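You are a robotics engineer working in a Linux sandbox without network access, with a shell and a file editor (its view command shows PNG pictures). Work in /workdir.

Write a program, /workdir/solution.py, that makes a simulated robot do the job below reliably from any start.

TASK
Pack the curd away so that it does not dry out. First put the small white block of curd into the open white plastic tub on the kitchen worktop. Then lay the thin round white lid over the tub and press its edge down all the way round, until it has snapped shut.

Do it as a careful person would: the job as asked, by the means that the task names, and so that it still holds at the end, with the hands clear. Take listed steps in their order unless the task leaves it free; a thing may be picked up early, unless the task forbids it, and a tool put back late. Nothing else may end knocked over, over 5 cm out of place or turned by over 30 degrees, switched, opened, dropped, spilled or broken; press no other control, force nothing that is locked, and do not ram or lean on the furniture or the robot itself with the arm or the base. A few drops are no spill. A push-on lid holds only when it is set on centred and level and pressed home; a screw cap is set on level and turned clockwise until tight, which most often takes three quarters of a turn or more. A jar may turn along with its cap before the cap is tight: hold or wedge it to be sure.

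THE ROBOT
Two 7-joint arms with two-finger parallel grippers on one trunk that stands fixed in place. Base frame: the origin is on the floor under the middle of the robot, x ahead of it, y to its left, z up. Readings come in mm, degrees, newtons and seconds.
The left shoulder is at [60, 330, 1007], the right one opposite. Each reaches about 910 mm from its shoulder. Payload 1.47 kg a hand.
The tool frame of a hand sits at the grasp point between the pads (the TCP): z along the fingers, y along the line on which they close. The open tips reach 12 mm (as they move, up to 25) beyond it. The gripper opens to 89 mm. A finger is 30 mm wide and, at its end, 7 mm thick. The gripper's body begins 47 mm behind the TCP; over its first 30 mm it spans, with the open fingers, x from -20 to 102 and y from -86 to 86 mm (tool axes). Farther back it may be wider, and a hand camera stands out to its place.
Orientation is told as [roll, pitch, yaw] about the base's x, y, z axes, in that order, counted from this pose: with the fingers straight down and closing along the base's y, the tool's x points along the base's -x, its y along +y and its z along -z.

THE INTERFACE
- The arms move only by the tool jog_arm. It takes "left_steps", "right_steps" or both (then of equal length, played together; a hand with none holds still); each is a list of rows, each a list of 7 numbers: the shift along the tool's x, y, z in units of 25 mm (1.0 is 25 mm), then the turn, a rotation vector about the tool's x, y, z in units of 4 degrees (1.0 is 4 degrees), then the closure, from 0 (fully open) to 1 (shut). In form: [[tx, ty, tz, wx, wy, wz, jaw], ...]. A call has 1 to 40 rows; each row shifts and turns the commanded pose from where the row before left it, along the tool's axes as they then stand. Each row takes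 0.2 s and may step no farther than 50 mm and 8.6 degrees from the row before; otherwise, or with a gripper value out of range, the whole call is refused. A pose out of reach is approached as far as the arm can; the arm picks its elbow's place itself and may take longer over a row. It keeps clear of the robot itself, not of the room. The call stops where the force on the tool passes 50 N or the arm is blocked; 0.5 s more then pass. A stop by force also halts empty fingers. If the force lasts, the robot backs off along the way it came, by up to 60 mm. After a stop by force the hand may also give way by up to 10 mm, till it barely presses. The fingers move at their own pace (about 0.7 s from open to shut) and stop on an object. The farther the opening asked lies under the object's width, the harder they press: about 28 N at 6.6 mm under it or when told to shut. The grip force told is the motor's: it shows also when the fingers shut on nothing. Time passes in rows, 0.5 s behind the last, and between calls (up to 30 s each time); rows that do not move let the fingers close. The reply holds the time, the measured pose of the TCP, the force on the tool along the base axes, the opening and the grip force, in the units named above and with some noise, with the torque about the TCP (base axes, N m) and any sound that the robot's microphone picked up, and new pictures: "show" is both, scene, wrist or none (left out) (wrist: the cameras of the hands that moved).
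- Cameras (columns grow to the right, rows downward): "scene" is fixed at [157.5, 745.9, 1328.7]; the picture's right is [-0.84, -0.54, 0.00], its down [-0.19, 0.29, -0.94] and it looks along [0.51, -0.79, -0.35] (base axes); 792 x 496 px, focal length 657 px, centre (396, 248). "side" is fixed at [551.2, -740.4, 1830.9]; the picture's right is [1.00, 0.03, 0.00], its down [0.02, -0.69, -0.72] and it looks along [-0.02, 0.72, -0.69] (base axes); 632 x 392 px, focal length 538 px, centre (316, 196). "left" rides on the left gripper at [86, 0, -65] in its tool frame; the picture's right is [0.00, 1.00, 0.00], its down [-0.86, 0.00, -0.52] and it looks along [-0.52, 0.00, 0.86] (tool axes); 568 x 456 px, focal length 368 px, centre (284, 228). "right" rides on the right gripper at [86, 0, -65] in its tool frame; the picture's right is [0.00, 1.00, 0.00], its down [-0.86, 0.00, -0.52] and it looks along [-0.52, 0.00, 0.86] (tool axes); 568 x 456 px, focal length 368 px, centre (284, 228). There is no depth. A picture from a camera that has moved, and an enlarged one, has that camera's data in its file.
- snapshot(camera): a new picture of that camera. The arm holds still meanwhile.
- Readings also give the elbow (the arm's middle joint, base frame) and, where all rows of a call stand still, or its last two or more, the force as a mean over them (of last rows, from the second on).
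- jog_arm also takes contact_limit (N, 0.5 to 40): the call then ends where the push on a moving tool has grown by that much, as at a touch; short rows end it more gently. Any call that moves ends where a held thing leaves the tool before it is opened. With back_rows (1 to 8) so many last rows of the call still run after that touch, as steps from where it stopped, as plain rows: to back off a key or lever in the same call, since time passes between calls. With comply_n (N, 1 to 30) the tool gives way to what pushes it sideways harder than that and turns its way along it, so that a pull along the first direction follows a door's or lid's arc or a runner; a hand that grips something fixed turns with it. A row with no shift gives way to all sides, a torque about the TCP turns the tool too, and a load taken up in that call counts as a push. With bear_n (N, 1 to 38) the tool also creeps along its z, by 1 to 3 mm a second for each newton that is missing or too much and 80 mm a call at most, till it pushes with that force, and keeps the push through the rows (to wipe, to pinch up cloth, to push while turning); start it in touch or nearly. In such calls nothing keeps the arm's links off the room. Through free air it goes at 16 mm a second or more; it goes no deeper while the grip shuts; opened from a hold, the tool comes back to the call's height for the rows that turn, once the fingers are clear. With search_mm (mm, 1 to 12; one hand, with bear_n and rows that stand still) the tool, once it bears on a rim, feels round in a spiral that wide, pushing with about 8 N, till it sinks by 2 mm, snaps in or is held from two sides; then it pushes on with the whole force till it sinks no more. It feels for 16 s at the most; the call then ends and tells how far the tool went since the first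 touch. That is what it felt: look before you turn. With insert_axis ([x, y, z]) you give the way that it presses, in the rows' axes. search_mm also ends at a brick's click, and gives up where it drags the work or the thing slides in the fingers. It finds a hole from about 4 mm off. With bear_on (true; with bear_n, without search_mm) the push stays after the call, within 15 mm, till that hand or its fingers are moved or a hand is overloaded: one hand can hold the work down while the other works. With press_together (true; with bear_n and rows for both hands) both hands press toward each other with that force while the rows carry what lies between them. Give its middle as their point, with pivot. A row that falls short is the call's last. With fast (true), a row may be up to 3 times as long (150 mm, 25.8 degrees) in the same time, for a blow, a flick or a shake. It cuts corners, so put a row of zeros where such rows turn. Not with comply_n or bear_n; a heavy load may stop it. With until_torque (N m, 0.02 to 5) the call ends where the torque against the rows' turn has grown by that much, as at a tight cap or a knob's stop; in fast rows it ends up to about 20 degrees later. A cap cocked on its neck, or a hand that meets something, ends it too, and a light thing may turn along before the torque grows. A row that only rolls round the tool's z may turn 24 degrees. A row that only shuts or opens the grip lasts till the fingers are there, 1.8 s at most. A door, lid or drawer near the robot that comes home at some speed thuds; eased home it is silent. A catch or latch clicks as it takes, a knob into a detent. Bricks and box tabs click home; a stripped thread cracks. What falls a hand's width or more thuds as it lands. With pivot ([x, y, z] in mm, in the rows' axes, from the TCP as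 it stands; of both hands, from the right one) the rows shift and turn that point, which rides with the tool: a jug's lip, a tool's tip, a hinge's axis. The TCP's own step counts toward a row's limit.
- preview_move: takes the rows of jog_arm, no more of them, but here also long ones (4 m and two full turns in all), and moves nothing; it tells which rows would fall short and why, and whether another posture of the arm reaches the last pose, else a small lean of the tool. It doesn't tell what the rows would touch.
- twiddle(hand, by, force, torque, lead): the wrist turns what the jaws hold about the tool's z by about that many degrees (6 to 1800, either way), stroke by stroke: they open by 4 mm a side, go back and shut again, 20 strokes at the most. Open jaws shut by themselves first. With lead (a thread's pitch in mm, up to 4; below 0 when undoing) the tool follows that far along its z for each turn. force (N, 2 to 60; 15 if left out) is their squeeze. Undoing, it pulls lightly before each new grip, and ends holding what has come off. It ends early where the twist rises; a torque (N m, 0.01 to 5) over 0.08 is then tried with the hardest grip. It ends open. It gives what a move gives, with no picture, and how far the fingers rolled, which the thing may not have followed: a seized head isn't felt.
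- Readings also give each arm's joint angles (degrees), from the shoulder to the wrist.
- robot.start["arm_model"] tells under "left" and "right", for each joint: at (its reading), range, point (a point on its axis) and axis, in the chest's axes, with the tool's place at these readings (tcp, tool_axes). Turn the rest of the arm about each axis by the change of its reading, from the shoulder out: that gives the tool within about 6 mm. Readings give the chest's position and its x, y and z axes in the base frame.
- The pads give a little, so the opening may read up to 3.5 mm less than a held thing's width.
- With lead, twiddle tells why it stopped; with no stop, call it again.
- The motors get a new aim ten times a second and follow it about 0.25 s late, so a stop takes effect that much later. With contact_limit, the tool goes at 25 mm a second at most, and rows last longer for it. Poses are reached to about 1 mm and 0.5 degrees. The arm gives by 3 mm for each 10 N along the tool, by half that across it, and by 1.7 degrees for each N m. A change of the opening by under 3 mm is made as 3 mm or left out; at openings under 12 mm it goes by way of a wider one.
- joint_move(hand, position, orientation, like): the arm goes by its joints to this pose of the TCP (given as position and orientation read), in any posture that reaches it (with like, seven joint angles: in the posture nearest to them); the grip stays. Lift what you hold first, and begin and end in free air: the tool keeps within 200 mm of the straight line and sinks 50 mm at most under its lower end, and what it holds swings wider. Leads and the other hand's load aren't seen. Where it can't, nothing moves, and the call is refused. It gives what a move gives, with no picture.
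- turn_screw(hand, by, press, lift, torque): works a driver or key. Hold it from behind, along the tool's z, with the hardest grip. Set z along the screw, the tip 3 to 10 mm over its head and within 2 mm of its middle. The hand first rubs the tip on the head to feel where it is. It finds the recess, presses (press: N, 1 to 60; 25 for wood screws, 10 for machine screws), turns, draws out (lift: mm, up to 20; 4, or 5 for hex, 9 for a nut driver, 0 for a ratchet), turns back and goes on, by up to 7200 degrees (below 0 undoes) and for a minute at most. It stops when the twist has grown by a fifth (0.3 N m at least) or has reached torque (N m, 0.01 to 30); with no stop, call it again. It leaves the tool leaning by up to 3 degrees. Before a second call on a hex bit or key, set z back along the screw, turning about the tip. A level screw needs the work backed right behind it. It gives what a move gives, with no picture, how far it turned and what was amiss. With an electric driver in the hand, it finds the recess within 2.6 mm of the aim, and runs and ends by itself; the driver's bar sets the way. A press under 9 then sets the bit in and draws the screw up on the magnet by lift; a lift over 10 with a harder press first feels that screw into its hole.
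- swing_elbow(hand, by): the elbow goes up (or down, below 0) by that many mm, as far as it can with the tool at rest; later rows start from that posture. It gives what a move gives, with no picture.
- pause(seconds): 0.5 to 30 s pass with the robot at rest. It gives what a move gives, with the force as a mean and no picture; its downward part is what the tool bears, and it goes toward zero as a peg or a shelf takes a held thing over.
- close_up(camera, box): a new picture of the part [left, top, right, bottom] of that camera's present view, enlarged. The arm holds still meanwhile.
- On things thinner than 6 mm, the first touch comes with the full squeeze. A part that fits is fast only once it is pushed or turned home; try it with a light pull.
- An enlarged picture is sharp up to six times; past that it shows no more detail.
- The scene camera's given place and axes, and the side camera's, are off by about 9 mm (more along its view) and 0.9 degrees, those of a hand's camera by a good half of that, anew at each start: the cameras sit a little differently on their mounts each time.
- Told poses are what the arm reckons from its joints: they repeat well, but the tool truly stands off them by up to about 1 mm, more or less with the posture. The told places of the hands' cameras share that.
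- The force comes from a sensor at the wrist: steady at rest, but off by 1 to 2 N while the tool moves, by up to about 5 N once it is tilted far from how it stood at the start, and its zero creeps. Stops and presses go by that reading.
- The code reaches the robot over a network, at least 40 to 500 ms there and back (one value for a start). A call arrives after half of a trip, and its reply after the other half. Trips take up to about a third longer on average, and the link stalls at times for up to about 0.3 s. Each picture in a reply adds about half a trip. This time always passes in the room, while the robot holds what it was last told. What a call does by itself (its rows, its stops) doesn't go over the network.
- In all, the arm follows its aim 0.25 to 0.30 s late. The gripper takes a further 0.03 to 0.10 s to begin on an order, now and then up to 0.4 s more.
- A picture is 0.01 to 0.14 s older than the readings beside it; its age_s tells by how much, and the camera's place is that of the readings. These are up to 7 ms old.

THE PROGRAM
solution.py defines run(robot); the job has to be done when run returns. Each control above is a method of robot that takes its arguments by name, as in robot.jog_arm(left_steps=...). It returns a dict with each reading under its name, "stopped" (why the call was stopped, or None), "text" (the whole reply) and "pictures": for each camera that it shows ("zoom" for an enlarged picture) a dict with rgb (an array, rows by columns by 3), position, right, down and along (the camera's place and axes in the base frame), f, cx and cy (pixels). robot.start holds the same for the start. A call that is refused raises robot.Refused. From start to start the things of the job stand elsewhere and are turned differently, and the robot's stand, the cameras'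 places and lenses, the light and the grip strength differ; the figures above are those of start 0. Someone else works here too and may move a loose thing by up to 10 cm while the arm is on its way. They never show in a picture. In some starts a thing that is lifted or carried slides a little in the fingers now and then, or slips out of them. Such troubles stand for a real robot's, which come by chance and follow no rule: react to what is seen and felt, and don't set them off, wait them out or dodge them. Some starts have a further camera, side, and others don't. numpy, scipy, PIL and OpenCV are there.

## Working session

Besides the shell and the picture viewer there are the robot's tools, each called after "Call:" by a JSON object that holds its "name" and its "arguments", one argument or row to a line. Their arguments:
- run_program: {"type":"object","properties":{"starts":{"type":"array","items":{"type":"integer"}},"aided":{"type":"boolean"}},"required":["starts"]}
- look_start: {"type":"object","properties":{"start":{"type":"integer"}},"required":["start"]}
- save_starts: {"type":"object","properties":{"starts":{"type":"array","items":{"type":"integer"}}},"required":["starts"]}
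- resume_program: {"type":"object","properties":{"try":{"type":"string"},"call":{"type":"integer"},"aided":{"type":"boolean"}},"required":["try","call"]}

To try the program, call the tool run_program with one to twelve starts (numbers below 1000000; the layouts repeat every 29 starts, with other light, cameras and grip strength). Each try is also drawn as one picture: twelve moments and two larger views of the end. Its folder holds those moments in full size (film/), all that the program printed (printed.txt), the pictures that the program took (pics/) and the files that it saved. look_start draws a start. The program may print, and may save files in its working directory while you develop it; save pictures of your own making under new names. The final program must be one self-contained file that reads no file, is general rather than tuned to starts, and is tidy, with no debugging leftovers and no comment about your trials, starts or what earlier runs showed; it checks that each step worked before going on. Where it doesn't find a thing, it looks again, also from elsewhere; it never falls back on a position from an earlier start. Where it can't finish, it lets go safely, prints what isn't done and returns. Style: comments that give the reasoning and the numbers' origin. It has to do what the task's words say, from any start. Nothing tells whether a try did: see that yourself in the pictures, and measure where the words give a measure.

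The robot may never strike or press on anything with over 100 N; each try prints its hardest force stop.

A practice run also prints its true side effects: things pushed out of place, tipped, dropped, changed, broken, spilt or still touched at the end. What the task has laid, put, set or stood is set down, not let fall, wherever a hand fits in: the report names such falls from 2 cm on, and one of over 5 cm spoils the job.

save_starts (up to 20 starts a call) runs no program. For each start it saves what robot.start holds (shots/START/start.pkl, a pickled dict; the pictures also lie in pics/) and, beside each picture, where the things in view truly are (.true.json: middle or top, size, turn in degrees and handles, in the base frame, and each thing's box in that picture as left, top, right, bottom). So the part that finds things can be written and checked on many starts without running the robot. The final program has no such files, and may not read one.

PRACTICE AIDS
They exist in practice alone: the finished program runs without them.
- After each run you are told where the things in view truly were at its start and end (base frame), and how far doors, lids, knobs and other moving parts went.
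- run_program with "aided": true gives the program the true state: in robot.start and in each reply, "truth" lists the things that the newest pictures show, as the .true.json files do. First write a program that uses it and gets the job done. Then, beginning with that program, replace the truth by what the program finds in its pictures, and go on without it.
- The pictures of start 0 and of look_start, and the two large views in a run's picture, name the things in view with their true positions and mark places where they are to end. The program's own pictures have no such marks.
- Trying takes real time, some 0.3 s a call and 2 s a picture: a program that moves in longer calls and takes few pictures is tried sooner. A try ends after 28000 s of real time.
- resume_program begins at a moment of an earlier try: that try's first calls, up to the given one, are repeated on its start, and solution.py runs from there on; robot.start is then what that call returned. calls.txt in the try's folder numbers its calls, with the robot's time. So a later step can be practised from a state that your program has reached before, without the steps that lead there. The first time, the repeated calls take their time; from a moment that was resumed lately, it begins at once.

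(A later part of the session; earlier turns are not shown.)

```bash
cd /workdir/dev; cat p1_base.py p2_robot.py
```

```text
"""Put the curd into the tub, lay the lid on and press it shut.

Plan
  1. Look down on the worktop, find the furniture, tub, lid and curd, and correct the mounts
     of the two hand cameras from several views of a circle of known size.
  2. Take the curd gently by its top and lower it as far into the tub as the hand fits.
  3. The lid is wider than the jaws: draw it over the worktop's edge, pinch it by its faces,
     hook its far edge over the tub's rim and draw the fingers out.
  4. Press across the lid until it snaps, then press its edge down all the way round.
Each step is checked by camera, touch or sound and repeated from a fresh look if it failed, so a
thing that was moved or has slipped is found anew. Every move is checked beforehand against a
model of the arm and the furniture, since the robot keeps clear of itself only.

Units are mm, degrees and newtons, in the base frame unless the tool frame is named.
"""
import contextlib
import functools
import itertools

import cv2
import numpy as np
from scipy.optimize import least_squares
from scipy.spatial.transform import Rotation

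# Measured sizes of the things; their places are always taken from the pictures.
TOP = 830.0                       # height of the worktop
RIM = TOP + 122.0                 # height of the tub's rim
TUB_FLOOR = TOP + 4.0
TUB_R, TUB_FOOT_R = 67.0, 60.5    # outer radius at the rim and at the foot
LID_R, LID_H = 71.0, 9.7
LID_SEATED = RIM + 5.0            # the lid's top when its skirt hangs round the rim
CURD_W, CURD_H = 53.5, 40.0       # a lumpy block, 55 by 52 in plan
CURD_R = 33.0                     # to its corners

OVERLAP = 30.0                    # the fingertips reach this far down the curd, well past its bulge
DRAG = np.array([-80.0, 0, 0])    # a curd in a nook is drawn this far toward the robot: about half a hand's width
BITE = 10.0                       # how far the fingertips reach in over the lid's edge
LAID = RIM + 25.0                 # height of that pinch when laying: the lower finger, 15 mm thick, clears the rim
DIP = 9.0                         # from that height, this slope puts the lid's far edge down on the rim
OVERSHOOT = 6.0                   # it is lowered this far beyond the middle, so that its far skirt misses the rim
TWIST = 14.0                      # a lid that binds is turned this far either way; its tight spots are 22 apart
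ASTRAY = 22.0                     # a tub moved farther than this is slid back: under half of the 50 mm allowed
CARRY = RIM + 35.0                # height of the underside of what is carried over the tub

OPEN = 89.0                                        # widest opening of the jaws
CAMERA = np.array([86.0, 0.0, -65.0])              # a hand's camera in the tool frame
CAMERA_TILT = 31.2                                 # it looks this far from the tool's z, toward the fingers
WRIST = 270.0                                      # from the TCP back to the wrist
STRETCHED = 22.0                                   # the elbow's reading when the arm is nearly straight
DOWN = np.diag([-1.0, 1.0, -1.0])                  # the tool's axes at orientation [0, 0, 0]
UP = np.array([0.0, 0.0, 1.0])
NOTHING = np.zeros((0, 4))                         # the load of an empty hand
SIDE = {"left": 1, "right": -1}
OTHER = {"left": "right", "right": "left"}

# Turns of a downward hand, the easiest first: any, counted from the arm's line of reach, and
# those that put its two fingers about in line with a bearing.
ANY_WAY = np.array([180, 135, 225, 90, 270, 0])
SEESAW = np.array([90, 270, 110, 70, 290, 250, 130, 50, 310, 230])


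class Failed(Exception):
    """A step could not be done; the message says why."""


class OutOfReach(Failed):
    """A hand or its camera cannot be brought to a place."""


# ---------------------------------------------------------------- geometry

def at(xy, z):
    return np.array([xy[0], xy[1], z], float)


def bearing(degrees):
    """Level unit vector(s) at this angle from the base's x."""
    a = np.radians(degrees)
    return np.stack([np.cos(a), np.sin(a), np.zeros_like(a)], -1)


def turn(vector):
    return Rotation.from_rotvec(vector, degrees=True).as_matrix()


def turn_between(a, b):
    """Rotation vector, in a's axes, that takes the axes a to the axes b."""
    return Rotation.from_matrix(a.T @ b).as_rotvec(degrees=True)


def distance(a, b):
    """Distance in plan."""
    return float(np.hypot(a[0] - b[0], a[1] - b[1]))


def downward(yaw, lean=0.0, sideways=0.0):
    """Fingers down and the camera on the side opposite to the bearing `yaw`.

    `lean` swings the fingertips toward that bearing and keeps the closing line level;
    `sideways` swings them along the closing line.
    """
    return turn(UP * yaw) @ turn([sideways, 0, 0]) @ turn([0, -lean, 0]) @ DOWN


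def level(heading, dip=0.0):
    """Fingers pointing along `heading`, `dip` below level, one over the other; camera on the left."""
    z = bearing(heading) * np.cos(np.radians(dip)) - UP * np.sin(np.radians(dip))
    x = bearing(heading + 90.0)
    return np.column_stack([x, np.cross(z, x), z])


def tip_reach(width):
    """How far the fingertips stand beyond the TCP. They swing on 55 mm links: 12 open, 25 nearly shut."""
    return np.sqrt(55.0 ** 2 - (width / 2 - 9.0) ** 2) - 30.0


PINCHED = np.array([0.0, 0.0, tip_reach(LID_H) - BITE + LID_R])    # the held lid's middle in the tool frame


def fingertip(axes, width):
    """From the TCP to the middle of the fingertips' lowest edge (a finger is 30 mm wide)."""
    return axes @ [-15.0 * np.clip(axes[2, 0] / 0.05, -1, 1), 0.0, tip_reach(width)]


@functools.lru_cache(maxsize=64)
def hand_balls(width):
    """The hand as balls (x, y, z, radius) in the tool frame, measured from pictures of it."""
    tip, half = tip_reach(width), width / 2
    knuckle = np.array([48.0 + 0.37 * width, -46.0 - 0.0021 * width ** 2])
    root = np.array([half + 10, tip - 45])
    balls = []
    for s in (-1, 1):
        for x in (-11, 0, 11):
            balls += [(x, s * (half + 4), tip - 4, 4), (x, s * (half + 6), tip - 16, 6),
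                      (x, s * (half + 6), tip - 30, 6)]
        balls += [(0, s * y, z, 7) for y, z in np.linspace(root, knuckle, 6)]
        balls += [(0, s * y, z, 8) for y, z in np.linspace(knuckle, (50, -80), 3)]
        balls += [(x, s * y, -57, 10) for x in (-13, 13) for y in (0, 21, 42)]
        balls += [(0, s * 22, -82, 30), (0, s * 17, -118, 35)]
        balls += [(-45, s * 8, z, 14) for z in (-91, -111)]           # box opposite the camera
    balls += [(0, 0, -155, 40), (0, 0, -195, 42)]                     # flange and wrist
    balls += [(45, 0, -113, 7), (58, 0, -104, 7), (71, 0, -96, 7)]    # the camera's strut
    balls += [(92, 0, -74, 22), (100, 0, -84, 20)]                    # the camera
    return np.array(balls, float)


def lid_balls(centre):
    """The lid between level fingers as balls in the tool frame, thick enough to cover its sag."""
    ring = (LID_R - 8) * bearing(np.arange(0, 360, 20.0))[:, [0, 2, 1]]
    return np.column_stack([centre + np.vstack([ring, ring / 2]), np.full(36, 8.0)])


def placed(balls, position, axes):
    return np.column_stack([balls[:, :3] @ axes.T + position, balls[:, 3]])


class Arm:
    """Kinematics of one arm, from the model in robot.start."""

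    def __init__(self, start, hand):
        model = start["arm_model"][hand]
        chest, origin = np.array(start["chest axes"]).T, np.array(start["chest position"])
        self.zero = np.array(model["at"])
        self.low, self.high = np.array(model["range"]).T
        self.points = np.array(model["point"]) @ chest.T + origin
        self.axes = np.array(model["axis"]) @ chest.T
        self.axes /= np.linalg.norm(self.axes, axis=1)[:, None]
        self.tcp = chest @ model["tcp"] + origin
        self.tool = chest @ np.array(model["tool_axes"]).T

    def forward(self, joints):
        """The TCP, the tool's axes, and each joint's point and axis."""
        rotation, shift, points, axes = np.eye(3), np.zeros(3), [], []
        for step, point, axis in zip(turn(self.axes * (joints - self.zero)[:, None]),
                                     self.points, self.axes):
            points.append(rotation @ point + shift)
            axes.append(rotation @ axis)
            shift = shift + rotation @ (point - step @ point)
            rotation = rotation @ step
        return rotation @ self.tcp + shift, rotation @ self.tool, np.array(points), np.array(axes)

    def solve(self, position, axes, seed, relax=0):
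        """Joint angles near `seed` for a pose, or None.

        Damped least squares, in which 300 mm count as one radian. For the first `relax` rounds
        the spare freedom lifts the elbow and keeps off the joints' ends.
        """
        joints, low, high = np.array(seed, float), self.low + 6, self.high - 6
        for k in range(relax + 25):
            tcp, tool, points, joint_axes = self.forward(joints)
            error = np.r_[(position - tcp) / 300, np.radians(tool @ turn_between(tool, axes))]
            if k >= relax and np.abs(error).max() < 0.002:
                return joints
            jacobian = np.vstack([np.cross(joint_axes, tcp - points).T / 300, joint_axes.T])
            wish = np.zeros(7)
            if k < relax:
                wish[:3] = 0.3 * np.cross(joint_axes[:3], points[3] - points[:3])[:, 2] / 300
                wish += 0.02 * (np.maximum(low + 15 - joints, 0) - np.maximum(joints - high + 15, 0))
            for _ in range(2):    # a joint that would pass its end is left out on the second go
                inverse = jacobian.T @ np.linalg.inv(jacobian @ jacobian.T + 1e-3 * np.eye(6))
                step = np.degrees(inverse @ (error - jacobian @ wish) + wish)
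                stuck = ((joints <= low) & (step < 0)) | ((joints >= high) & (step > 0))
                if not stuck.any():
                    break
                jacobian[:, stuck], wish[stuck] = 0, 0
            joints = np.clip(joints + step * min(1, 20 / (np.abs(step).max() + 1e-9)), low, high)
        return None

    def postures(self, position, axes):
        """Elbow-up postures for a pose: the wrist unflipped for a downward hand, flipped for a level one."""
        reach = position - self.points[0]
        if np.linalg.norm(position - WRIST * axes[:, 2] - self.points[1]) > 800:    # more than the arm is long
            return []
        swing = np.degrees(np.arctan2(reach[1], reach[0])) * np.sign(self.axes[0, 2])
        flat = axes[2, 2] > -0.35
        found = []
        for twist, bend in [(-140, 70), (140, 70)] if flat else [(0, 70)]:
            seed = np.array([swing, 25, 0, 120 if flat else 95, twist, bend, 0], float)
            _, tool, _, joint_axes = self.forward(seed)
            roll = turn_between(tool, axes)[2] * np.sign(joint_axes[6] @ tool[:, 2])
            for last in [roll] if abs(roll) < 130 else [roll, -roll]:
                seed[6] = np.clip(last, -160, 160)
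                joints = self.solve(position, axes, seed, relax=20)
                if joints is not None and joints[3] > STRETCHED + 6:
                    found.append(joints)
        return found

    def roll(self, joints):
        """Postures along half a turn of the hand about its fingers, the way that the last joint has room for."""
        return joints - np.outer(np.linspace(0, np.copysign(180, joints[6]), 13), np.eye(7)[6])

    def balls(self, joints):
        """Elbow, forearm and wrist as balls; the radii take in the motors' housings."""
        _, _, points, axes = self.forward(joints)
        elbow, wrist = points[3], points[5]
        kink = wrist - axes[4] * ((wrist - elbow) @ axes[4]) * 0.75
        head = points[6] + axes[6] * ((wrist - points[6]) @ axes[6])
        return np.array([[*elbow, 75], [*wrist, 68], [*head, 55]]
                        + [[*p, 55] for p in np.linspace(kink, wrist, 5)[:-1]])


class Room:
    """What the hands must keep clear of. The robot stands square to the worktop.

    Three landmarks are found in the pictures: the worktop's front edge, the seam between its
    two slabs (the wire rack is fixed to the right one) and the side of the wooden crate (the
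    stereo stands behind it). The furniture is measured from them, as boxes of x, y and z ranges.
    While the seam is not seen, the rack and the side table are taken as large as they could be.
    """

    def __init__(self, edge, crate, seam=None):
        self.edge, self.crate = edge, crate
        self.stereo = crate - 240                               # the stereo's right side
        self.end = -415.0 if seam is None else seam - 615       # the worktop's right end
        self.tub = None
        e, s, far = edge, self.stereo, 2000
        rack = far if seam is None else seam - 113
        self.worktop = np.array([[e - 1, far, -far, far, 0, TOP]], float)
        self.furniture = np.array([
            [e + 262, far, s - 3, far, TOP, 1168],                      # stereo
            [e + 245, far, s + 12, far, 865, 965],                      # its cassette flaps
            [e + 235, far, s + 20, far, 995, 1045],                     # its knobs
            [e + 320, far, s, far, 1168, 1340],                         # what stands on it
            [e + 290, far, -far, rack, TOP, 1350],                      # wire rack
            [e + 250, far, -far, far, 1340, far],                       # wall cupboards
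            [e - 17, e + 237, crate, far, TOP, 945],                    # crate
            [e - 17, e + 27, crate, crate + 40, TOP, 1002],             # its corner posts
            [e + 195, e + 237, crate, crate + 40, TOP, 1002],
            [e - 17, e + 237, crate + 380, crate + 420, TOP, 1002],
            [e - 40, far, -far, self.end - 30, 0, 1000],                # side table with baskets
            [-200, 135, -430, 430, 0, 742],                             # the robot's own stand
        ], float)

    def clearance(self, balls, tub=True, worktop=True):
        """Smallest gap between the balls and the room."""
        boxes = np.vstack([self.furniture, self.worktop]) if worktop else self.furniture
        p, r = balls[:, None, :3], balls[:, 3]
        out = np.maximum(np.maximum(boxes[:, 0::2] - p, p - boxes[:, 1::2]), 0)
        gap = (np.linalg.norm(out, axis=2).min(1) - r).min()
        if tub and self.tub is not None:
            wall = np.interp(balls[:, 2], [TOP, RIM], [TUB_FOOT_R, TUB_R]) + 1
            radial = np.maximum(np.hypot(*(balls[:, :2] - self.tub).T) - wall, 0)
            gap = min(gap, (np.hypot(radial, np.maximum(balls[:, 2] - LID_SEATED, 0)) - r).min())
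        return float(gap)


def wall_gap(balls):
    """Smallest gap between the balls and the wall of the open tub, with its axis at x = y = 0."""
    heights = np.minimum(balls[:, 2], RIM)
    wall = np.interp(heights, [TOP, RIM], [TUB_FOOT_R, TUB_R]) - 1.5
    return float((np.hypot(np.hypot(*balls[:, :2].T) - wall, balls[:, 2] - heights) - balls[:, 3]).min())


# ---------------------------------------------------------------- moving

class Hands:
    """The robot's controls as moves to poses, with the latest readings."""

    def __init__(self, robot):
        self.robot = robot
        self.state = dict(robot.start)
        self.arms = {hand: Arm(robot.start, hand) for hand in SIDE}
        self.asked = {hand: OPEN for hand in SIDE}                # the opening last asked for
        self.load = {hand: NOTHING for hand in SIDE}              # what it holds, as balls in the tool frame
        self.mount = {hand: np.zeros(6) for hand in SIDE}         # correction of its camera
        self.zero = {hand: 0.0 for hand in SIDE}                  # the push that it reads in free air
        self.room = Room(edge=500.0, crate=200.0)                 # on the safe side, until it is seen
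        self.snapped = False                                      # the lid has been heard to snap
        self.knocked = False                                      # the robot may have moved the tub since the last look

    def call(self, control, **arguments):
        reply = getattr(self.robot, control)(**arguments)
        self.state.update(reply)
        self.snapped |= any(line.startswith("heard") and "snap" in line
                            for line in reply["text"].splitlines())
        return reply

    def pose(self, hand):
        angles = self.state[hand + "_orientation"]
        return (np.array(self.state[hand + "_position"], float),
                Rotation.from_euler("xyz", angles, degrees=True).as_matrix() @ DOWN)

    def joints(self, hand):
        return np.array(self.state[hand + "_joint angles"], float)

    def width(self, hand):
        return self.state[hand + "_gripper_width"]

    def squeeze(self, hand):
        """The grip force as a mean of three readings, since one alone is off by 0.3 N."""
        return np.mean([self.call("pause", seconds=0.5)[hand + "_finger_force"] for _ in range(3)])

    def holds(self, hand):
        """True while what the hand took is still between its fingers.

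        Without the lid they shut to under half its thickness; without the curd they stay where
        they are, and their force falls to its noise.
        """
        if len(self.load[hand]) > 0:
            if self.width(hand) < 5 or self.state[hand + "_finger_force"] < 0.7 and self.squeeze(hand) < 0.7:
                self.load[hand], self.knocked = NOTHING, True
        return len(self.load[hand]) > 0

    def check_held(self, hand):
        if not self.holds(hand):
            raise Failed(f"what the {hand} hand held slipped out")

    def shape(self, hand):
        balls = hand_balls(self.width(hand))
        return np.vstack([balls, self.load[hand]]) if self.holds(hand) else balls

    def closure(self, hand):
        return float(np.clip(1 - self.asked[hand] / OPEN, 0, 1))

    def grip(self, hand, width):
        if abs(width - self.asked[hand]) > 1:
            self.asked[hand] = width
            self.call("jog_arm", **{hand + "_steps": [[0.0] * 6 + [self.closure(hand)]] * 3})

    def line(self, hand, position, axes=None, step=25.0, **options):
        """Straight to a pose, `step` mm or 6 degrees a row. True if the move was stopped on the way.

        The rows count in 25 mm and 4 degrees; a still one at the end lets the lagging arm arrive.
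        """
        for _ in range(4):
            start, now = self.pose(hand)
            spin = np.zeros(3) if axes is None else turn_between(now, axes)
            count = int(np.clip(np.ceil(max(np.linalg.norm(position - start) / step,
                                            np.linalg.norm(spin) / 6.0)), 1, 39))
            rows = []
            for _ in range(count):
                shift = now.T @ (position - start) / count
                rows.append([*map(float, shift / 25), *map(float, spin / count / 4), self.closure(hand)])
                now = now @ turn(spin / count)
            rows.append([0.0] * 6 + [self.closure(hand)])
            stopped = self.call("jog_arm", **{hand + "_steps": rows}, **options)["stopped"]
            if not self.load_shifted(hand, stopped):
                return bool(stopped)
        return True

    def load_shifted(self, hand, stopped):
        """True if a move was stopped only because the load shifted between the pads, so that it may go on."""
        if "left the tool" not in str(stopped):
            return False
        self.call("pause", seconds=0.5)
        if len(self.load[hand]) > 0:
            self.check_held(hand)
        return True

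    def move(self, hand, position, axes=None, step=25.0, within=3.0):
        """A straight move through free air, which has to arrive."""
        for _ in range(3):
            if self.line(hand, position, axes, step):
                break
            if np.linalg.norm(self.pose(hand)[0] - position) < within:
                return
        raise Failed(f"the {hand} hand did not get where it was sent")

    def shift(self, hand, by, step=15.0, **options):
        return self.line(hand, self.pose(hand)[0] + by, step=step, **options)

    def touch_down(self, hand, position, axes):
        """Come down slowly on something that is expected under this pose. True if it was met.

        2 N is the lightest touch that stands out from the moving sensor's error.
        """
        self.move(hand, position + 14 * UP, axes)
        self.zero[hand] = -axes[:, 2] @ self.call("pause", seconds=0.5)[hand + "_contact_force"]
        return self.line(hand, position - 8 * UP, axes, step=1.0, contact_limit=2.0)

    def rub(self, hand, goal, axes, force, step):
        """After touch_down: go on level to this place, bearing down with `force`."""
        bear = float(max(force + self.zero[hand], 1.0))
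        self.line(hand, at(goal, self.pose(hand)[0][2]), axes, step, bear_n=bear)

    def gap(self, hand, joints, shape=None, **what):
        """Smallest gap between the room and the arm with its hand, in this posture."""
        arm = self.arms[hand]
        shape = self.shape(hand) if shape is None else shape
        return min(self.room.clearance(placed(shape, *arm.forward(joints)[:2]), **what),
                   self.room.clearance(arm.balls(joints)))

    def posture(self, hand, position, axes, margin=20.0, shape=None):
        """The posture with the highest elbow that keeps `margin` from the room, or None."""
        arm = self.arms[hand]
        shape = self.shape(hand) if shape is None else shape
        if self.room.clearance(placed(shape, position, axes)) <= margin:
            return None
        free = [q for q in arm.postures(position, axes) if self.gap(hand, q, shape) > margin]
        return max(free, key=lambda q: arm.forward(q)[2][3, 2], default=None)

    def sweep(self, hand, joints, positions, shape=None, axes=None, **what):
        """Smallest gap while the tool goes from this posture straight through the positions; -1 if it cannot.

        On the first leg it turns to `axes`, if they are given.
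        """
        arm = self.arms[hand]
        start, now = arm.forward(joints)[:2]
        spin, least = np.zeros(3) if axes is None else turn_between(now, axes), np.inf
        for end in positions:
            count = int(max(np.linalg.norm(end - start) / 20, np.linalg.norm(spin) / 10)) + 1
            for position in np.linspace(start, end, count + 1)[1:]:
                now = now @ turn(spin / count)
                joints = arm.solve(position, now, joints)
                if joints is None or joints[3] < STRETCHED:
                    return -1.0
                least = min(least, self.gap(hand, joints, shape, **what))
            start, spin = end, np.zeros(3)
        return least

    def route(self, hand, joints, barred):
        """Postures that lead to this one through free air, by way of a higher or nearer place if need be.

        `barred` lists pairs of postures between which the robot has refused to go.
        """
        arm, now = self.arms[hand], tuple(self.joints(hand))

        def detours(q):
            """The same grip drawn back and up: a little, over the crate's posts, or clear of the worktop."""
            position, axes = arm.forward(q)[:2]
            for x, z in ((position[0] - 25, position[2] + 70), (position[0] - 50, 1070),
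                         (self.room.edge + 130, 1070), (self.room.edge - 60, 1130)):
                aside = arm.solve(np.array([min(position[0], x), position[1], max(position[2], z)]), axes, q)
                if aside is not None:
                    yield tuple(aside)

        @functools.cache
        def gap(a, b):
            """The smallest gap on a leg; it counts as wide if it is hardly less than at an end."""
            if any(np.abs(np.subtract((a, b), leg)).max() < 15 for leg in barred):
                return -1.0
            gaps = [self.gap(hand, q) for q in np.linspace(a, b, 25)]
            return np.inf if min(gaps) > min(gaps[0], gaps[-1]) - 2 else min(gaps)

        stops = [*detours(np.array(now)), *list(detours(joints))[::-1]]
        if barred:    # a long swing is easier in two halves
            stops.append(tuple((now + joints) / 2))
        stops = [q for q in stops if self.gap(hand, np.array(q)) > 12]
        for margin, count in itertools.product((20.0, 10.0), range(5)):
            for route in itertools.combinations(stops, count):
                route += (tuple(joints),)
                if all(gap(a, b) > margin for a, b in zip((now,) + route, route)):
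                    return route
        raise Failed(f"no free way for the {hand} arm")

    def transfer(self, hand, joints):
        """To a posture in free air, by the joints."""
        barred = []
        for _ in range(6):
            if np.abs(joints - self.joints(hand)).max() < 1:
                return
            for stop in self.route(hand, joints, barred):
                position, axes = self.arms[hand].forward(np.array(stop))[:2]
                angles = Rotation.from_matrix(axes @ DOWN).as_euler("xyz", degrees=True)
                try:
                    stopped = self.call("joint_move", hand=hand, position=position.tolist(),
                                        orientation=angles.tolist(), like=[*map(float, stop)])["stopped"]
                except self.robot.Refused:
                    barred.append((self.joints(hand), stop))
                    break
                if self.load_shifted(hand, stopped):
                    break
                if stopped:
                    raise Failed(f"the {hand} arm was stopped on its way")
            else:
                return
        raise Failed(f"the robot finds no way for the {hand} arm")

    def back_off(self, hand):
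        """Into free air after a step went wrong: straight up over the tub, elsewhere back or up."""
        position, axes = self.pose(hand)
        if position[2] < RIM + 50 and position[0] > self.room.edge - 70:
            in_tub = self.room.tub is not None and distance(position, self.room.tub) < 45 and axes[2, 2] < -0.5
            if in_tub or self.holds(hand) and position[2] > RIM:
                self.shift(hand, (RIM + (85 if in_tub else 50) - position[2]) * UP)
            elif not self.holds(hand) or axes[2, 2] < -0.5:
                joints = self.joints(hand)
                least = min(self.gap(hand, joints, worktop=False) - 2, 3)
                for way in (-70 * axes[:, 2], 35 * (UP - axes[:, 2]), 70 * UP):    # the first that is free
                    if self.sweep(hand, joints, [position + way], worktop=False) > least:
                        self.shift(hand, way)
                        break

    def park(self, hand):
        """Out of the other hand's way, beside the robot and short of the worktop."""
        position = np.array([400.0, 450.0 * SIDE[hand], 1190.0])
        if np.linalg.norm(self.pose(hand)[0] - position) > 20:
            self.transfer(hand, self.arms[hand].postures(position, downward(180, -20))[0])

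    def picture(self, hand):
        return View(self.call("snapshot", camera=hand)["pictures"][hand], self.mount[hand], self.shape(hand))

    def azimuth(self, hand, point):
        reach = point[:2] - self.arms[hand].points[1, :2]
        return float(np.degrees(np.arctan2(reach[1], reach[0])))

    def look(self, hand, point, height=280.0, swing=0.0, slant=0.0, around=0.0):
        """A picture of `point` from `height` above it; from 280 mm, a pixel covers 0.75 mm.

        The camera leans back by `slant`, or as much more as the room and the reach demand;
        `swing` turns the hand about the line of sight, `around` takes it round the point.
        """
        shape = self.shape(hand) if self.holds(hand) else hand_balls(OPEN)
        for more, higher in itertools.product((0, 8, 16, 24, 32, 40), (0, 70)):
            for toward in (self.azimuth(hand, point) + around, 0.0):
                tip = turn(-(slant + more) * bearing(toward + 90))
                axes = tip @ downward(180 + toward + swing, -CAMERA_TILT)
                joints = self.posture(hand, point + (height + higher) * tip @ UP - axes @ CAMERA, axes, 20.0, shape)
                if joints is not None:
                    self.transfer(hand, joints)
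                    if not self.holds(hand):    # open fingers leave the middle of the picture free
                        self.grip(hand, OPEN)
                    return self.picture(hand)
        raise OutOfReach(f"the {hand} camera cannot be brought over {np.round(point[:2])}")
```

```bash
cd /workdir/dev; cat p3_vision.py p4_find.py
```

```text
# ---------------------------------------------------------------- seeing

class View:
    """A picture with its camera; `mount` (a shift and a turn in the camera's axes) corrects the told place."""

    def __init__(self, picture, mount, hand):
        self.picture, self.hand = picture, hand    # `hand`: the balls of the hand and its load
        told = np.array([picture["right"], picture["down"], picture["along"]], float)
        self.position = picture["position"] + mount[:3] @ told
        self.axes = turn(mount[3:]).T @ told
        self.f, self.centre = picture["f"], np.array([picture["cx"], picture["cy"]])
        self._colours = None

    def remounted(self, mount):
        return View(self.picture, mount, self.hand)

    def colours(self):
        """The picture, smoothed, plus 12 to damp the grain in the dark; NaN where the fingers are."""
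        if self._colours is None:
            image = cv2.GaussianBlur(self.picture["rgb"].astype(np.float32), (0, 0), 0.7) + 12
            fingers = np.zeros(image.shape[:2], np.uint8)
            sight = turn([0, -CAMERA_TILT, 0]) @ turn([0, 0, 90])
            for (x, y, z), r in zip((self.hand[:, :3] - CAMERA) @ sight, self.hand[:, 3]):
                if z > 40:    # 6 mm are added for the error of the mount
                    u, v = self.centre + self.f * np.array([x, y]) / z
                    cv2.circle(fingers, (int(u), int(v)), int(self.f * (r + 6) / z), 1, -1)
            image[fingers > 0] = np.nan
            self._colours = image
        return self._colours

    def pixel(self, points):
        local = (points - self.position) @ self.axes.T
        return self.centre + self.f * local[..., :2] / np.maximum(local[..., 2:], 1.0)

    def on_plane(self, pixels, z):
        rays = np.concatenate([(pixels - self.centre) / self.f, np.ones_like(pixels[..., :1])], -1) @ self.axes
        return self.position + rays * ((z - self.position[2]) / rays[..., 2])[..., None]

    def sample(self, points):
        """The colours where a grid of points shows; NaN where it does not."""
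        pixels = (self.pixel(points) - 0.5).astype(np.float32)
        return cv2.remap(self.colours(), pixels[..., 0], pixels[..., 1], cv2.INTER_LINEAR,
                         borderValue=(np.nan,) * 3)

    def plan(self, z, xs, ys):
        """The picture as a map of the plane at height z: rows along x, columns along y."""
        x, y = np.meshgrid(xs, ys, indexing="ij")
        return self.sample(np.stack([x, y, np.full_like(x, z)], -1))


def brightness(colours):
    """On a log scale, so that differences do not depend on the light."""
    return np.log(colours.mean(-1))


class Ring:
    """A level circle fitted to the outline of the lid, or of the tub's rim or foot.

    `share` is the part of the round on which the outline was found, `scale` its size over the true
    size (more than 1: it is nearer to the camera than thought). A thing in full view gives a share
    near 1, one that the fingers half hide about 0.5, chance edges up to 0.3.
    """

    def __init__(self, view, centre, radius, z):
        self.view, self.centre, self.scale, self.share = view, np.array(centre[:2], float), 1.0, 0.0
        around = bearing(np.arange(0, 360, 3.0))
        play = 0.002 if radius == TUB_FOOT_R else 0.08    # a short arc does not tell its size
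        for band in (7.0, 4.0, 2.5):    # the outline is sought in an ever narrower band round the last fit
            heights = np.full(len(around), float(z))
            if radius == LID_R:    # where the lid's skirt faces the camera, its foot is the outline
                facing = around @ (view.position - at(self.centre, z)) > radius
                heights -= np.where(facing, LID_H, 1.0)
            offsets = np.arange(-band, band + 0.01, 0.25)
            points = at(self.centre, 0) + around[:, None] * (radius * self.scale + offsets)[:, None]
            points[..., 2] = heights[:, None]
            slope = np.nan_to_num(np.gradient(brightness(view.sample(points)), 0.25, axis=1))
            slope = cv2.GaussianBlur(slope, (0, 0), 1.5, sigmaY=0.5)
            # White things end in a fall of brightness. The tub's rim may instead show as a
            # rise, 1 mm farther in, against its own shaded inside.
            strength = np.maximum(-slope, 0.6 * slope) if radius == TUB_R else -slope
            best, rows = strength.argmax(1), np.arange(len(around))
            good = (best > 0) & (best < len(offsets) - 1) & (strength[rows, best] > 0.015)    # above the grain
            if radius == TUB_FOOT_R:    # only the side that faces the camera shows
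                good &= around @ (view.position - at(self.centre, z)) > radius + 30
            if good.sum() < 20:
                self.share = 0.0
                return
            self.pixels = view.pixel(points[rows, best])[good]
            self.radii = (radius - 1.0 * (slope[rows, best] > 0))[good]
            self.heights = heights[good]
            fit = least_squares(lambda g: self.misfit(view, g[:2], g[2]), [*self.centre, self.scale],
                                bounds=([-np.inf, -np.inf, 1 - play], [np.inf, np.inf, 1 + play]),
                                x_scale=[1, 1, 0.015], loss="cauchy", f_scale=1.0)
            self.centre, self.scale = fit.x[:2], fit.x[2]
            self.share = float((np.abs(fit.fun) < 1.2).sum() / len(around))

    def misfit(self, view, centre, scale=1.0):
        return np.hypot(*(view.on_plane(self.pixels, self.heights)[:, :2] - centre).T) - self.radii * scale


def find_ring(view, radius, z, near, within, beyond=0.0):
    """The best circle of this radius at height z whose centre is `beyond` to `within` mm from `near`."""
    cell, half = 2.0, within + radius + 10
    xs, ys = (np.arange(c - half, c + half, cell) for c in near[:2])
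    image = brightness(view.plan(z - (LID_H / 2 if radius == LID_R else 0), xs, ys))
    gx, gy = (np.nan_to_num(g) for g in np.gradient(image))
    # Every edge votes with its direction, doubled so that its sign does not matter; faint edges vote less.
    slope = gx + 1j * gy
    votes = slope ** 2 / (np.abs(slope) ** 2 + 0.02 ** 2)
    span = np.arange(-int(radius / cell) - 3, int(radius / cell) + 4) * cell
    spoke = span[:, None] + 1j * span[None, :]
    kernel = np.exp(-((np.abs(spoke) - radius) / 2.5) ** 2) * np.exp(2j * np.angle(spoke))
    score = sum(cv2.filter2D(part(votes).astype(np.float32), -1, part(kernel).astype(np.float32),
                             borderType=cv2.BORDER_CONSTANT) for part in (np.real, np.imag))
    away = np.hypot(xs[:, None] - near[0], ys[None, :] - near[1])
    score[(away > within) | (away < beyond)] = -np.inf
    rings = []
    for _ in range(3):
        i, j = np.unravel_index(score.argmax(), score.shape)
        rings.append(Ring(view, (xs[i], ys[j]), radius, z))
        score[max(i - 3, 0):i + 4, max(j - 3, 0):j + 4] = -np.inf
    return max(rings, key=lambda ring: ring.share)


def fit_mount(rings):
    """The camera's mount that makes several views of one circle agree, and the worst view's misfit."""
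    def misfits(guess):
        return [ring.misfit(ring.view.remounted(guess[:6]), guess[6:]) for ring in rings]

    def residuals(guess):
        # A view is good to about 0.5 mm, however many points it has; the mount is told to 5 to 8 mm and 0.5 degrees.
        views = [np.arcsinh(m / 1.5) * 1.5 / (0.5 * np.sqrt(len(m) / 2)) for m in misfits(guess)]
        return np.concatenate(views + [guess[:3] / [5.0, 5.0, 8.0], guess[3:6] / 0.5])

    best = least_squares(residuals, np.r_[np.zeros(6), rings[0].centre]).x
    return best[:6], max(np.median(np.abs(m)) for m in misfits(best))


def tint(colours):
    """Red against green and blue against green, on a log scale: the same in light and shade."""
    logs = np.log(colours)
    return logs[..., [0, 2]] - logs[..., [1]]


def find_edge(view, near, within, ys):
    """The x of the worktop's front edge, where its grey gives way to the floor, or None."""
    xs = np.arange(near - within, near + within + 20, 0.5)
    colours = view.plan(TOP, xs, ys)
    if np.isfinite(colours[-30:, :, 0]).mean() < 0.2:
        return None
    grey = np.nanmedian(tint(colours[-30:]), axis=(0, 1))
    seen = np.isfinite(colours[..., 0])
    like = np.linalg.norm(np.nan_to_num(tint(colours)) - grey, axis=-1) < 0.11    # the tiles are far redder
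    votes = ((like & seen).sum(1) - 0.5 * seen.sum(1)) / len(ys)
    # The edge is the cut that leaves the most grey behind it and the least before it.
    cut = np.cumsum(votes).argmin()
    if not 8 < cut < len(xs) - 30 or votes[cut - 8:cut].mean() > -0.1:
        return None
    return float(xs[cut])


def find_crate(view, edge):
    """The y of the crate's side, the first orange wood left of the worktop's middle, or of the view's end."""
    ys = np.arange(100.0, 700.0, 2.0)
    colours = view.plan(TOP, np.arange(edge + 50, edge + 200, 2.0), ys)
    shades = tint(colours)
    grey = np.nanmedian(shades[:, ys < 220], axis=(0, 1))
    wood = (shades - grey) @ [1, -1] > 0.18    # a fifth more red, against blue, than the worktop has
    blocked = wood.mean(0) + np.isnan(colours[..., 0]).mean(0) > 0.7
    return float(ys[blocked.argmax()] if blocked.any() else ys[-1])


def find_seam(views, edge, crate):
    """The y of the groove that runs from the worktop's edge to the wall, or None."""
    xs, ys = np.arange(edge + 10, edge + 260, 4.0), np.arange(-200.0, crate - 30, 0.5)
    scores = []
    for view in views:
        image = brightness(view.plan(TOP, xs, ys))
        # A groove is darker than the slabs 3 mm to either side, along a good part of its length.
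        groove = np.nan_to_num(np.minimum(np.roll(image, 6, 1), np.roll(image, -6, 1)) - image)
        scores.append((cv2.dilate(groove, np.ones((1, 5), np.uint8)) > 0.04).mean(0))
    score = np.max(scores, 0)
    return float(ys[score.argmax()]) if score.max() > 0.35 else None


def silhouette(view, z, xs, ys, rounds):
    """Which cells of a plan at height z are covered by the hull of these (centre, radius, height) circles."""
    points = np.vstack([at(c, h) + r * bearing(np.arange(0, 360, 10.0)) for c, r, h in rounds])
    flat = view.on_plane(view.pixel(points), z)
    cells = np.column_stack([(flat[:, 1] - ys[0]) / (ys[1] - ys[0]), (flat[:, 0] - xs[0]) / (xs[1] - xs[0])])
    hull = cv2.convexHull(np.clip(cells, -1e4, 1e4).round().astype(np.int32))
    return cv2.fillConvexPoly(np.zeros((len(xs), len(ys)), np.uint8), hull, 1) > 0


def block_reach(view, centre, yaw, ways):
    """How far a curd-sized block at this place seems to reach along each way, on the plane through its middle."""
    corners, z = np.array(list(itertools.product((-1, 1), repeat=3)), float), TOP + CURD_H / 2
    # A box with rounded edges and bulging sides.
    body = np.vstack([corners * [CURD_W / 2 - 4, CURD_W / 2 - 4, CURD_H / 2 - 7],
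                      corners * [CURD_W / 2 - 11, CURD_W / 2 - 11, CURD_H / 2],
                      bearing(np.arange(0, 360, 90.0)) * CURD_W / 2])
    return ((view.on_plane(view.pixel(at(centre, z) + body @ turn(UP * yaw).T), z)[:, :2] - centre) @ ways.T).max(0)


def fit_block(view, outline):
    """Centre, turn and misfit of the curd-sized block whose outline is nearest to this one."""
    ways = bearing(np.arange(0, 360, 10.0))[:, :2]
    middle, fits = (outline.max(0) + outline.min(0)) / 2, []
    for yaw in range(0, 90, 3):
        gap = ((outline - middle) @ ways.T).max(0) - block_reach(view, middle, yaw, ways)
        shift = 2 * gap @ ways / len(ways)
        rest = gap - ways @ shift
        fits.append((np.hypot(rest.std(), 0.5 * rest.mean()), yaw, middle + shift))
    misfit, yaw, centre = min(fits, key=lambda fit: fit[0])
    return centre, float(yaw), float(misfit)


def trace_outline(view, centre, z):
    """The closed line round `centre` along which the brightness falls most sharply, shaded flanks included."""
    ways, radii = bearing(np.arange(0, 360, 5.0)), np.arange(18.0, 52.0, 0.5)
    points = at(centre, z) + ways[:, None] * radii[:, None]
    fall = np.nan_to_num(-np.gradient(brightness(view.sample(points)), axis=1))
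    gain = np.sqrt(np.maximum(fall - cv2.blur(fall, (17, 1)), 0))    # sharp steps count, slopes do not
    cost = 0.015 * np.abs(radii[:, None] - radii) ** 1.5
    total, links = np.zeros(len(radii)), []
    for row in np.tile(gain, (3, 1)):    # three times round, so that the middle lap closes on itself
        links.append((total - cost).argmax(1))
        total = (total - cost).max(1) + row
    path = [total.argmax()]
    for link in links[:0:-1]:
        path.append(link[path[-1]])
    return points[np.arange(len(ways)), path[::-1][len(ways):2 * len(ways)], :2]


def outline_step(view, centre, outline):
    """The fall of brightness across an outline that 70 % of it reach; only the curd has a sharp one all round."""
    out = (outline - centre) / np.linalg.norm(outline - centre, axis=1)[:, None]
    sides = np.insert(outline + np.array([-3, 3])[:, None, None] * out, 2, TOP + CURD_H / 2, axis=2)
    inner, outer = brightness(view.sample(sides))
    return np.percentile(np.nan_to_num(inner - outer, nan=0.2), 30)


def find_curd(view, room, lid):
    """Centre, turn and outline of the best curd-like bright patch on the worktop, or None."""
    z, cell = TOP + CURD_H / 2, 3.0
    xs, ys = np.arange(room.edge - 60, room.edge + 460, cell), np.arange(-560.0, room.crate + 60, cell)
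    colours = cv2.GaussianBlur(view.plan(z, xs, ys), (3, 3), 1.0)
    x, y = np.meshgrid(xs, ys, indexing="ij")
    free = np.isfinite(colours[..., 0]) & (x > room.edge + 5) & (y < room.crate)
    free &= (x < room.edge + 285) | (y < room.stereo + 15)    # not under the stereo
    if room.tub is not None:
        free &= ~silhouette(view, z, xs, ys, [(room.tub, TUB_FOOT_R + 7, TOP), (room.tub, TUB_R + 7, RIM)])
    if lid is not None:
        free &= ~silhouette(view, z, xs, ys, [(lid, LID_R + 7, TOP), (lid, LID_R + 7, TOP + LID_H)])
    if free.sum() < 700:
        return None
    pale = np.linalg.norm(np.nan_to_num(tint(colours)) - np.median(tint(colours[free]), 0), axis=-1) < 0.2
    image = np.where(free & pale, brightness(colours), np.nan)

    def ring(radius):
        """For each cell, the brightness at twelve places round it, in rising order; unseen ones last."""
        steps = np.round(radius / cell * bearing(np.arange(0, 360, 30.0))[:, :2]).astype(int)
        return np.sort([np.roll(image, step, (0, 1)) for step in steps], 0)

    # The curd is a third brighter than the grey worktop: most of its top outshines most of its surround.
    inside, outside = ring(13.0), ring(46.0)
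    seen = np.isfinite(outside).sum(0)
    contrast = inside[3] - np.take_along_axis(outside, (seen * 0.75).astype(int)[None], 0)[0]
    contrast = np.where((seen >= 4) & np.isfinite(inside[8]), contrast, 0)
    found = []
    for _ in range(4):
        best, peak = contrast.argmax(), contrast.max()
        if peak < 0.07:
            break
        near = np.hypot(x - x.flat[best], y - y.flat[best]) < 35
        centre = np.array([grid[near & (contrast > 0.7 * peak)].mean() for grid in (x, y)])
        for _ in range(2):
            outline = trace_outline(view, centre, z)
            centre, yaw, misfit = fit_block(view, outline)
        step = outline_step(view, centre, outline)
        # In the arm's shadow the contrast is low, and the outline has to tell. The curd fits to 1.5 mm
        # (3 mm on its side) with a step of 0.4; glints on the furniture fit worse and have half that step.
        doubt = misfit - 5 * peak - 6 * step
        if step > 0.15 and doubt < 0.8:
            found.append((doubt, (centre, yaw, outline)))
        contrast[near] = 0
    return min(found, key=lambda fit: fit[0])[1] if found else None


def curd_is_at(view, centre, yaw):
    """True if, along most of the outline that the curd would have there, it is brighter inside than outside."""
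    ways = bearing(np.arange(0, 360, 10.0))
    reach = block_reach(view, centre, yaw, ways[:, :2])
    inner, outer = brightness(view.sample(at(centre, TOP + CURD_H / 2) + ways * (reach + [[-14], [6]])[..., None]))
    log('curd_is_at', np.round(np.nanpercentile(inner - outer, [10, 25, 50]), 2), np.isfinite(inner - outer).sum())
    return np.nanmedian(inner - outer) > 0.14    # the flank toward the camera lies in shade


def disc(view, centre, radius, z):
    """Brightness on a 1 mm grid over a level disc; NaN outside it."""
    span = np.arange(-radius, radius + 1.0)
    image = brightness(view.plan(z, centre[0] + span, centre[1] + span))
    return np.where(np.hypot(span[:, None], span) <= radius, image, np.nan)


def is_covered(view, centre):
    """True if an even surface lies at the height of the rim; an open tub is shaded inside."""
    low, high = np.nanpercentile(disc(view, centre, 55, RIM), [10, 90])
    return high - low < 0.27    # the lid gives about 0.1 at most, the shade 0.5 or more


def floor_relief(view, centre):
    """How uneven the middle of the tub's floor looks. Bare, it gives 0.02 at most; the curd's outline 0.06 or more."""
    image = disc(view, centre, 44, TUB_FLOOR + CURD_H / 2)
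    fine, coarse = (cv2.GaussianBlur(image, (k, k), sigma) for k, sigma in ((5, 1.2), (13, 3.5)))
    return float(np.nanpercentile(np.abs(fine - coarse), 93))
```

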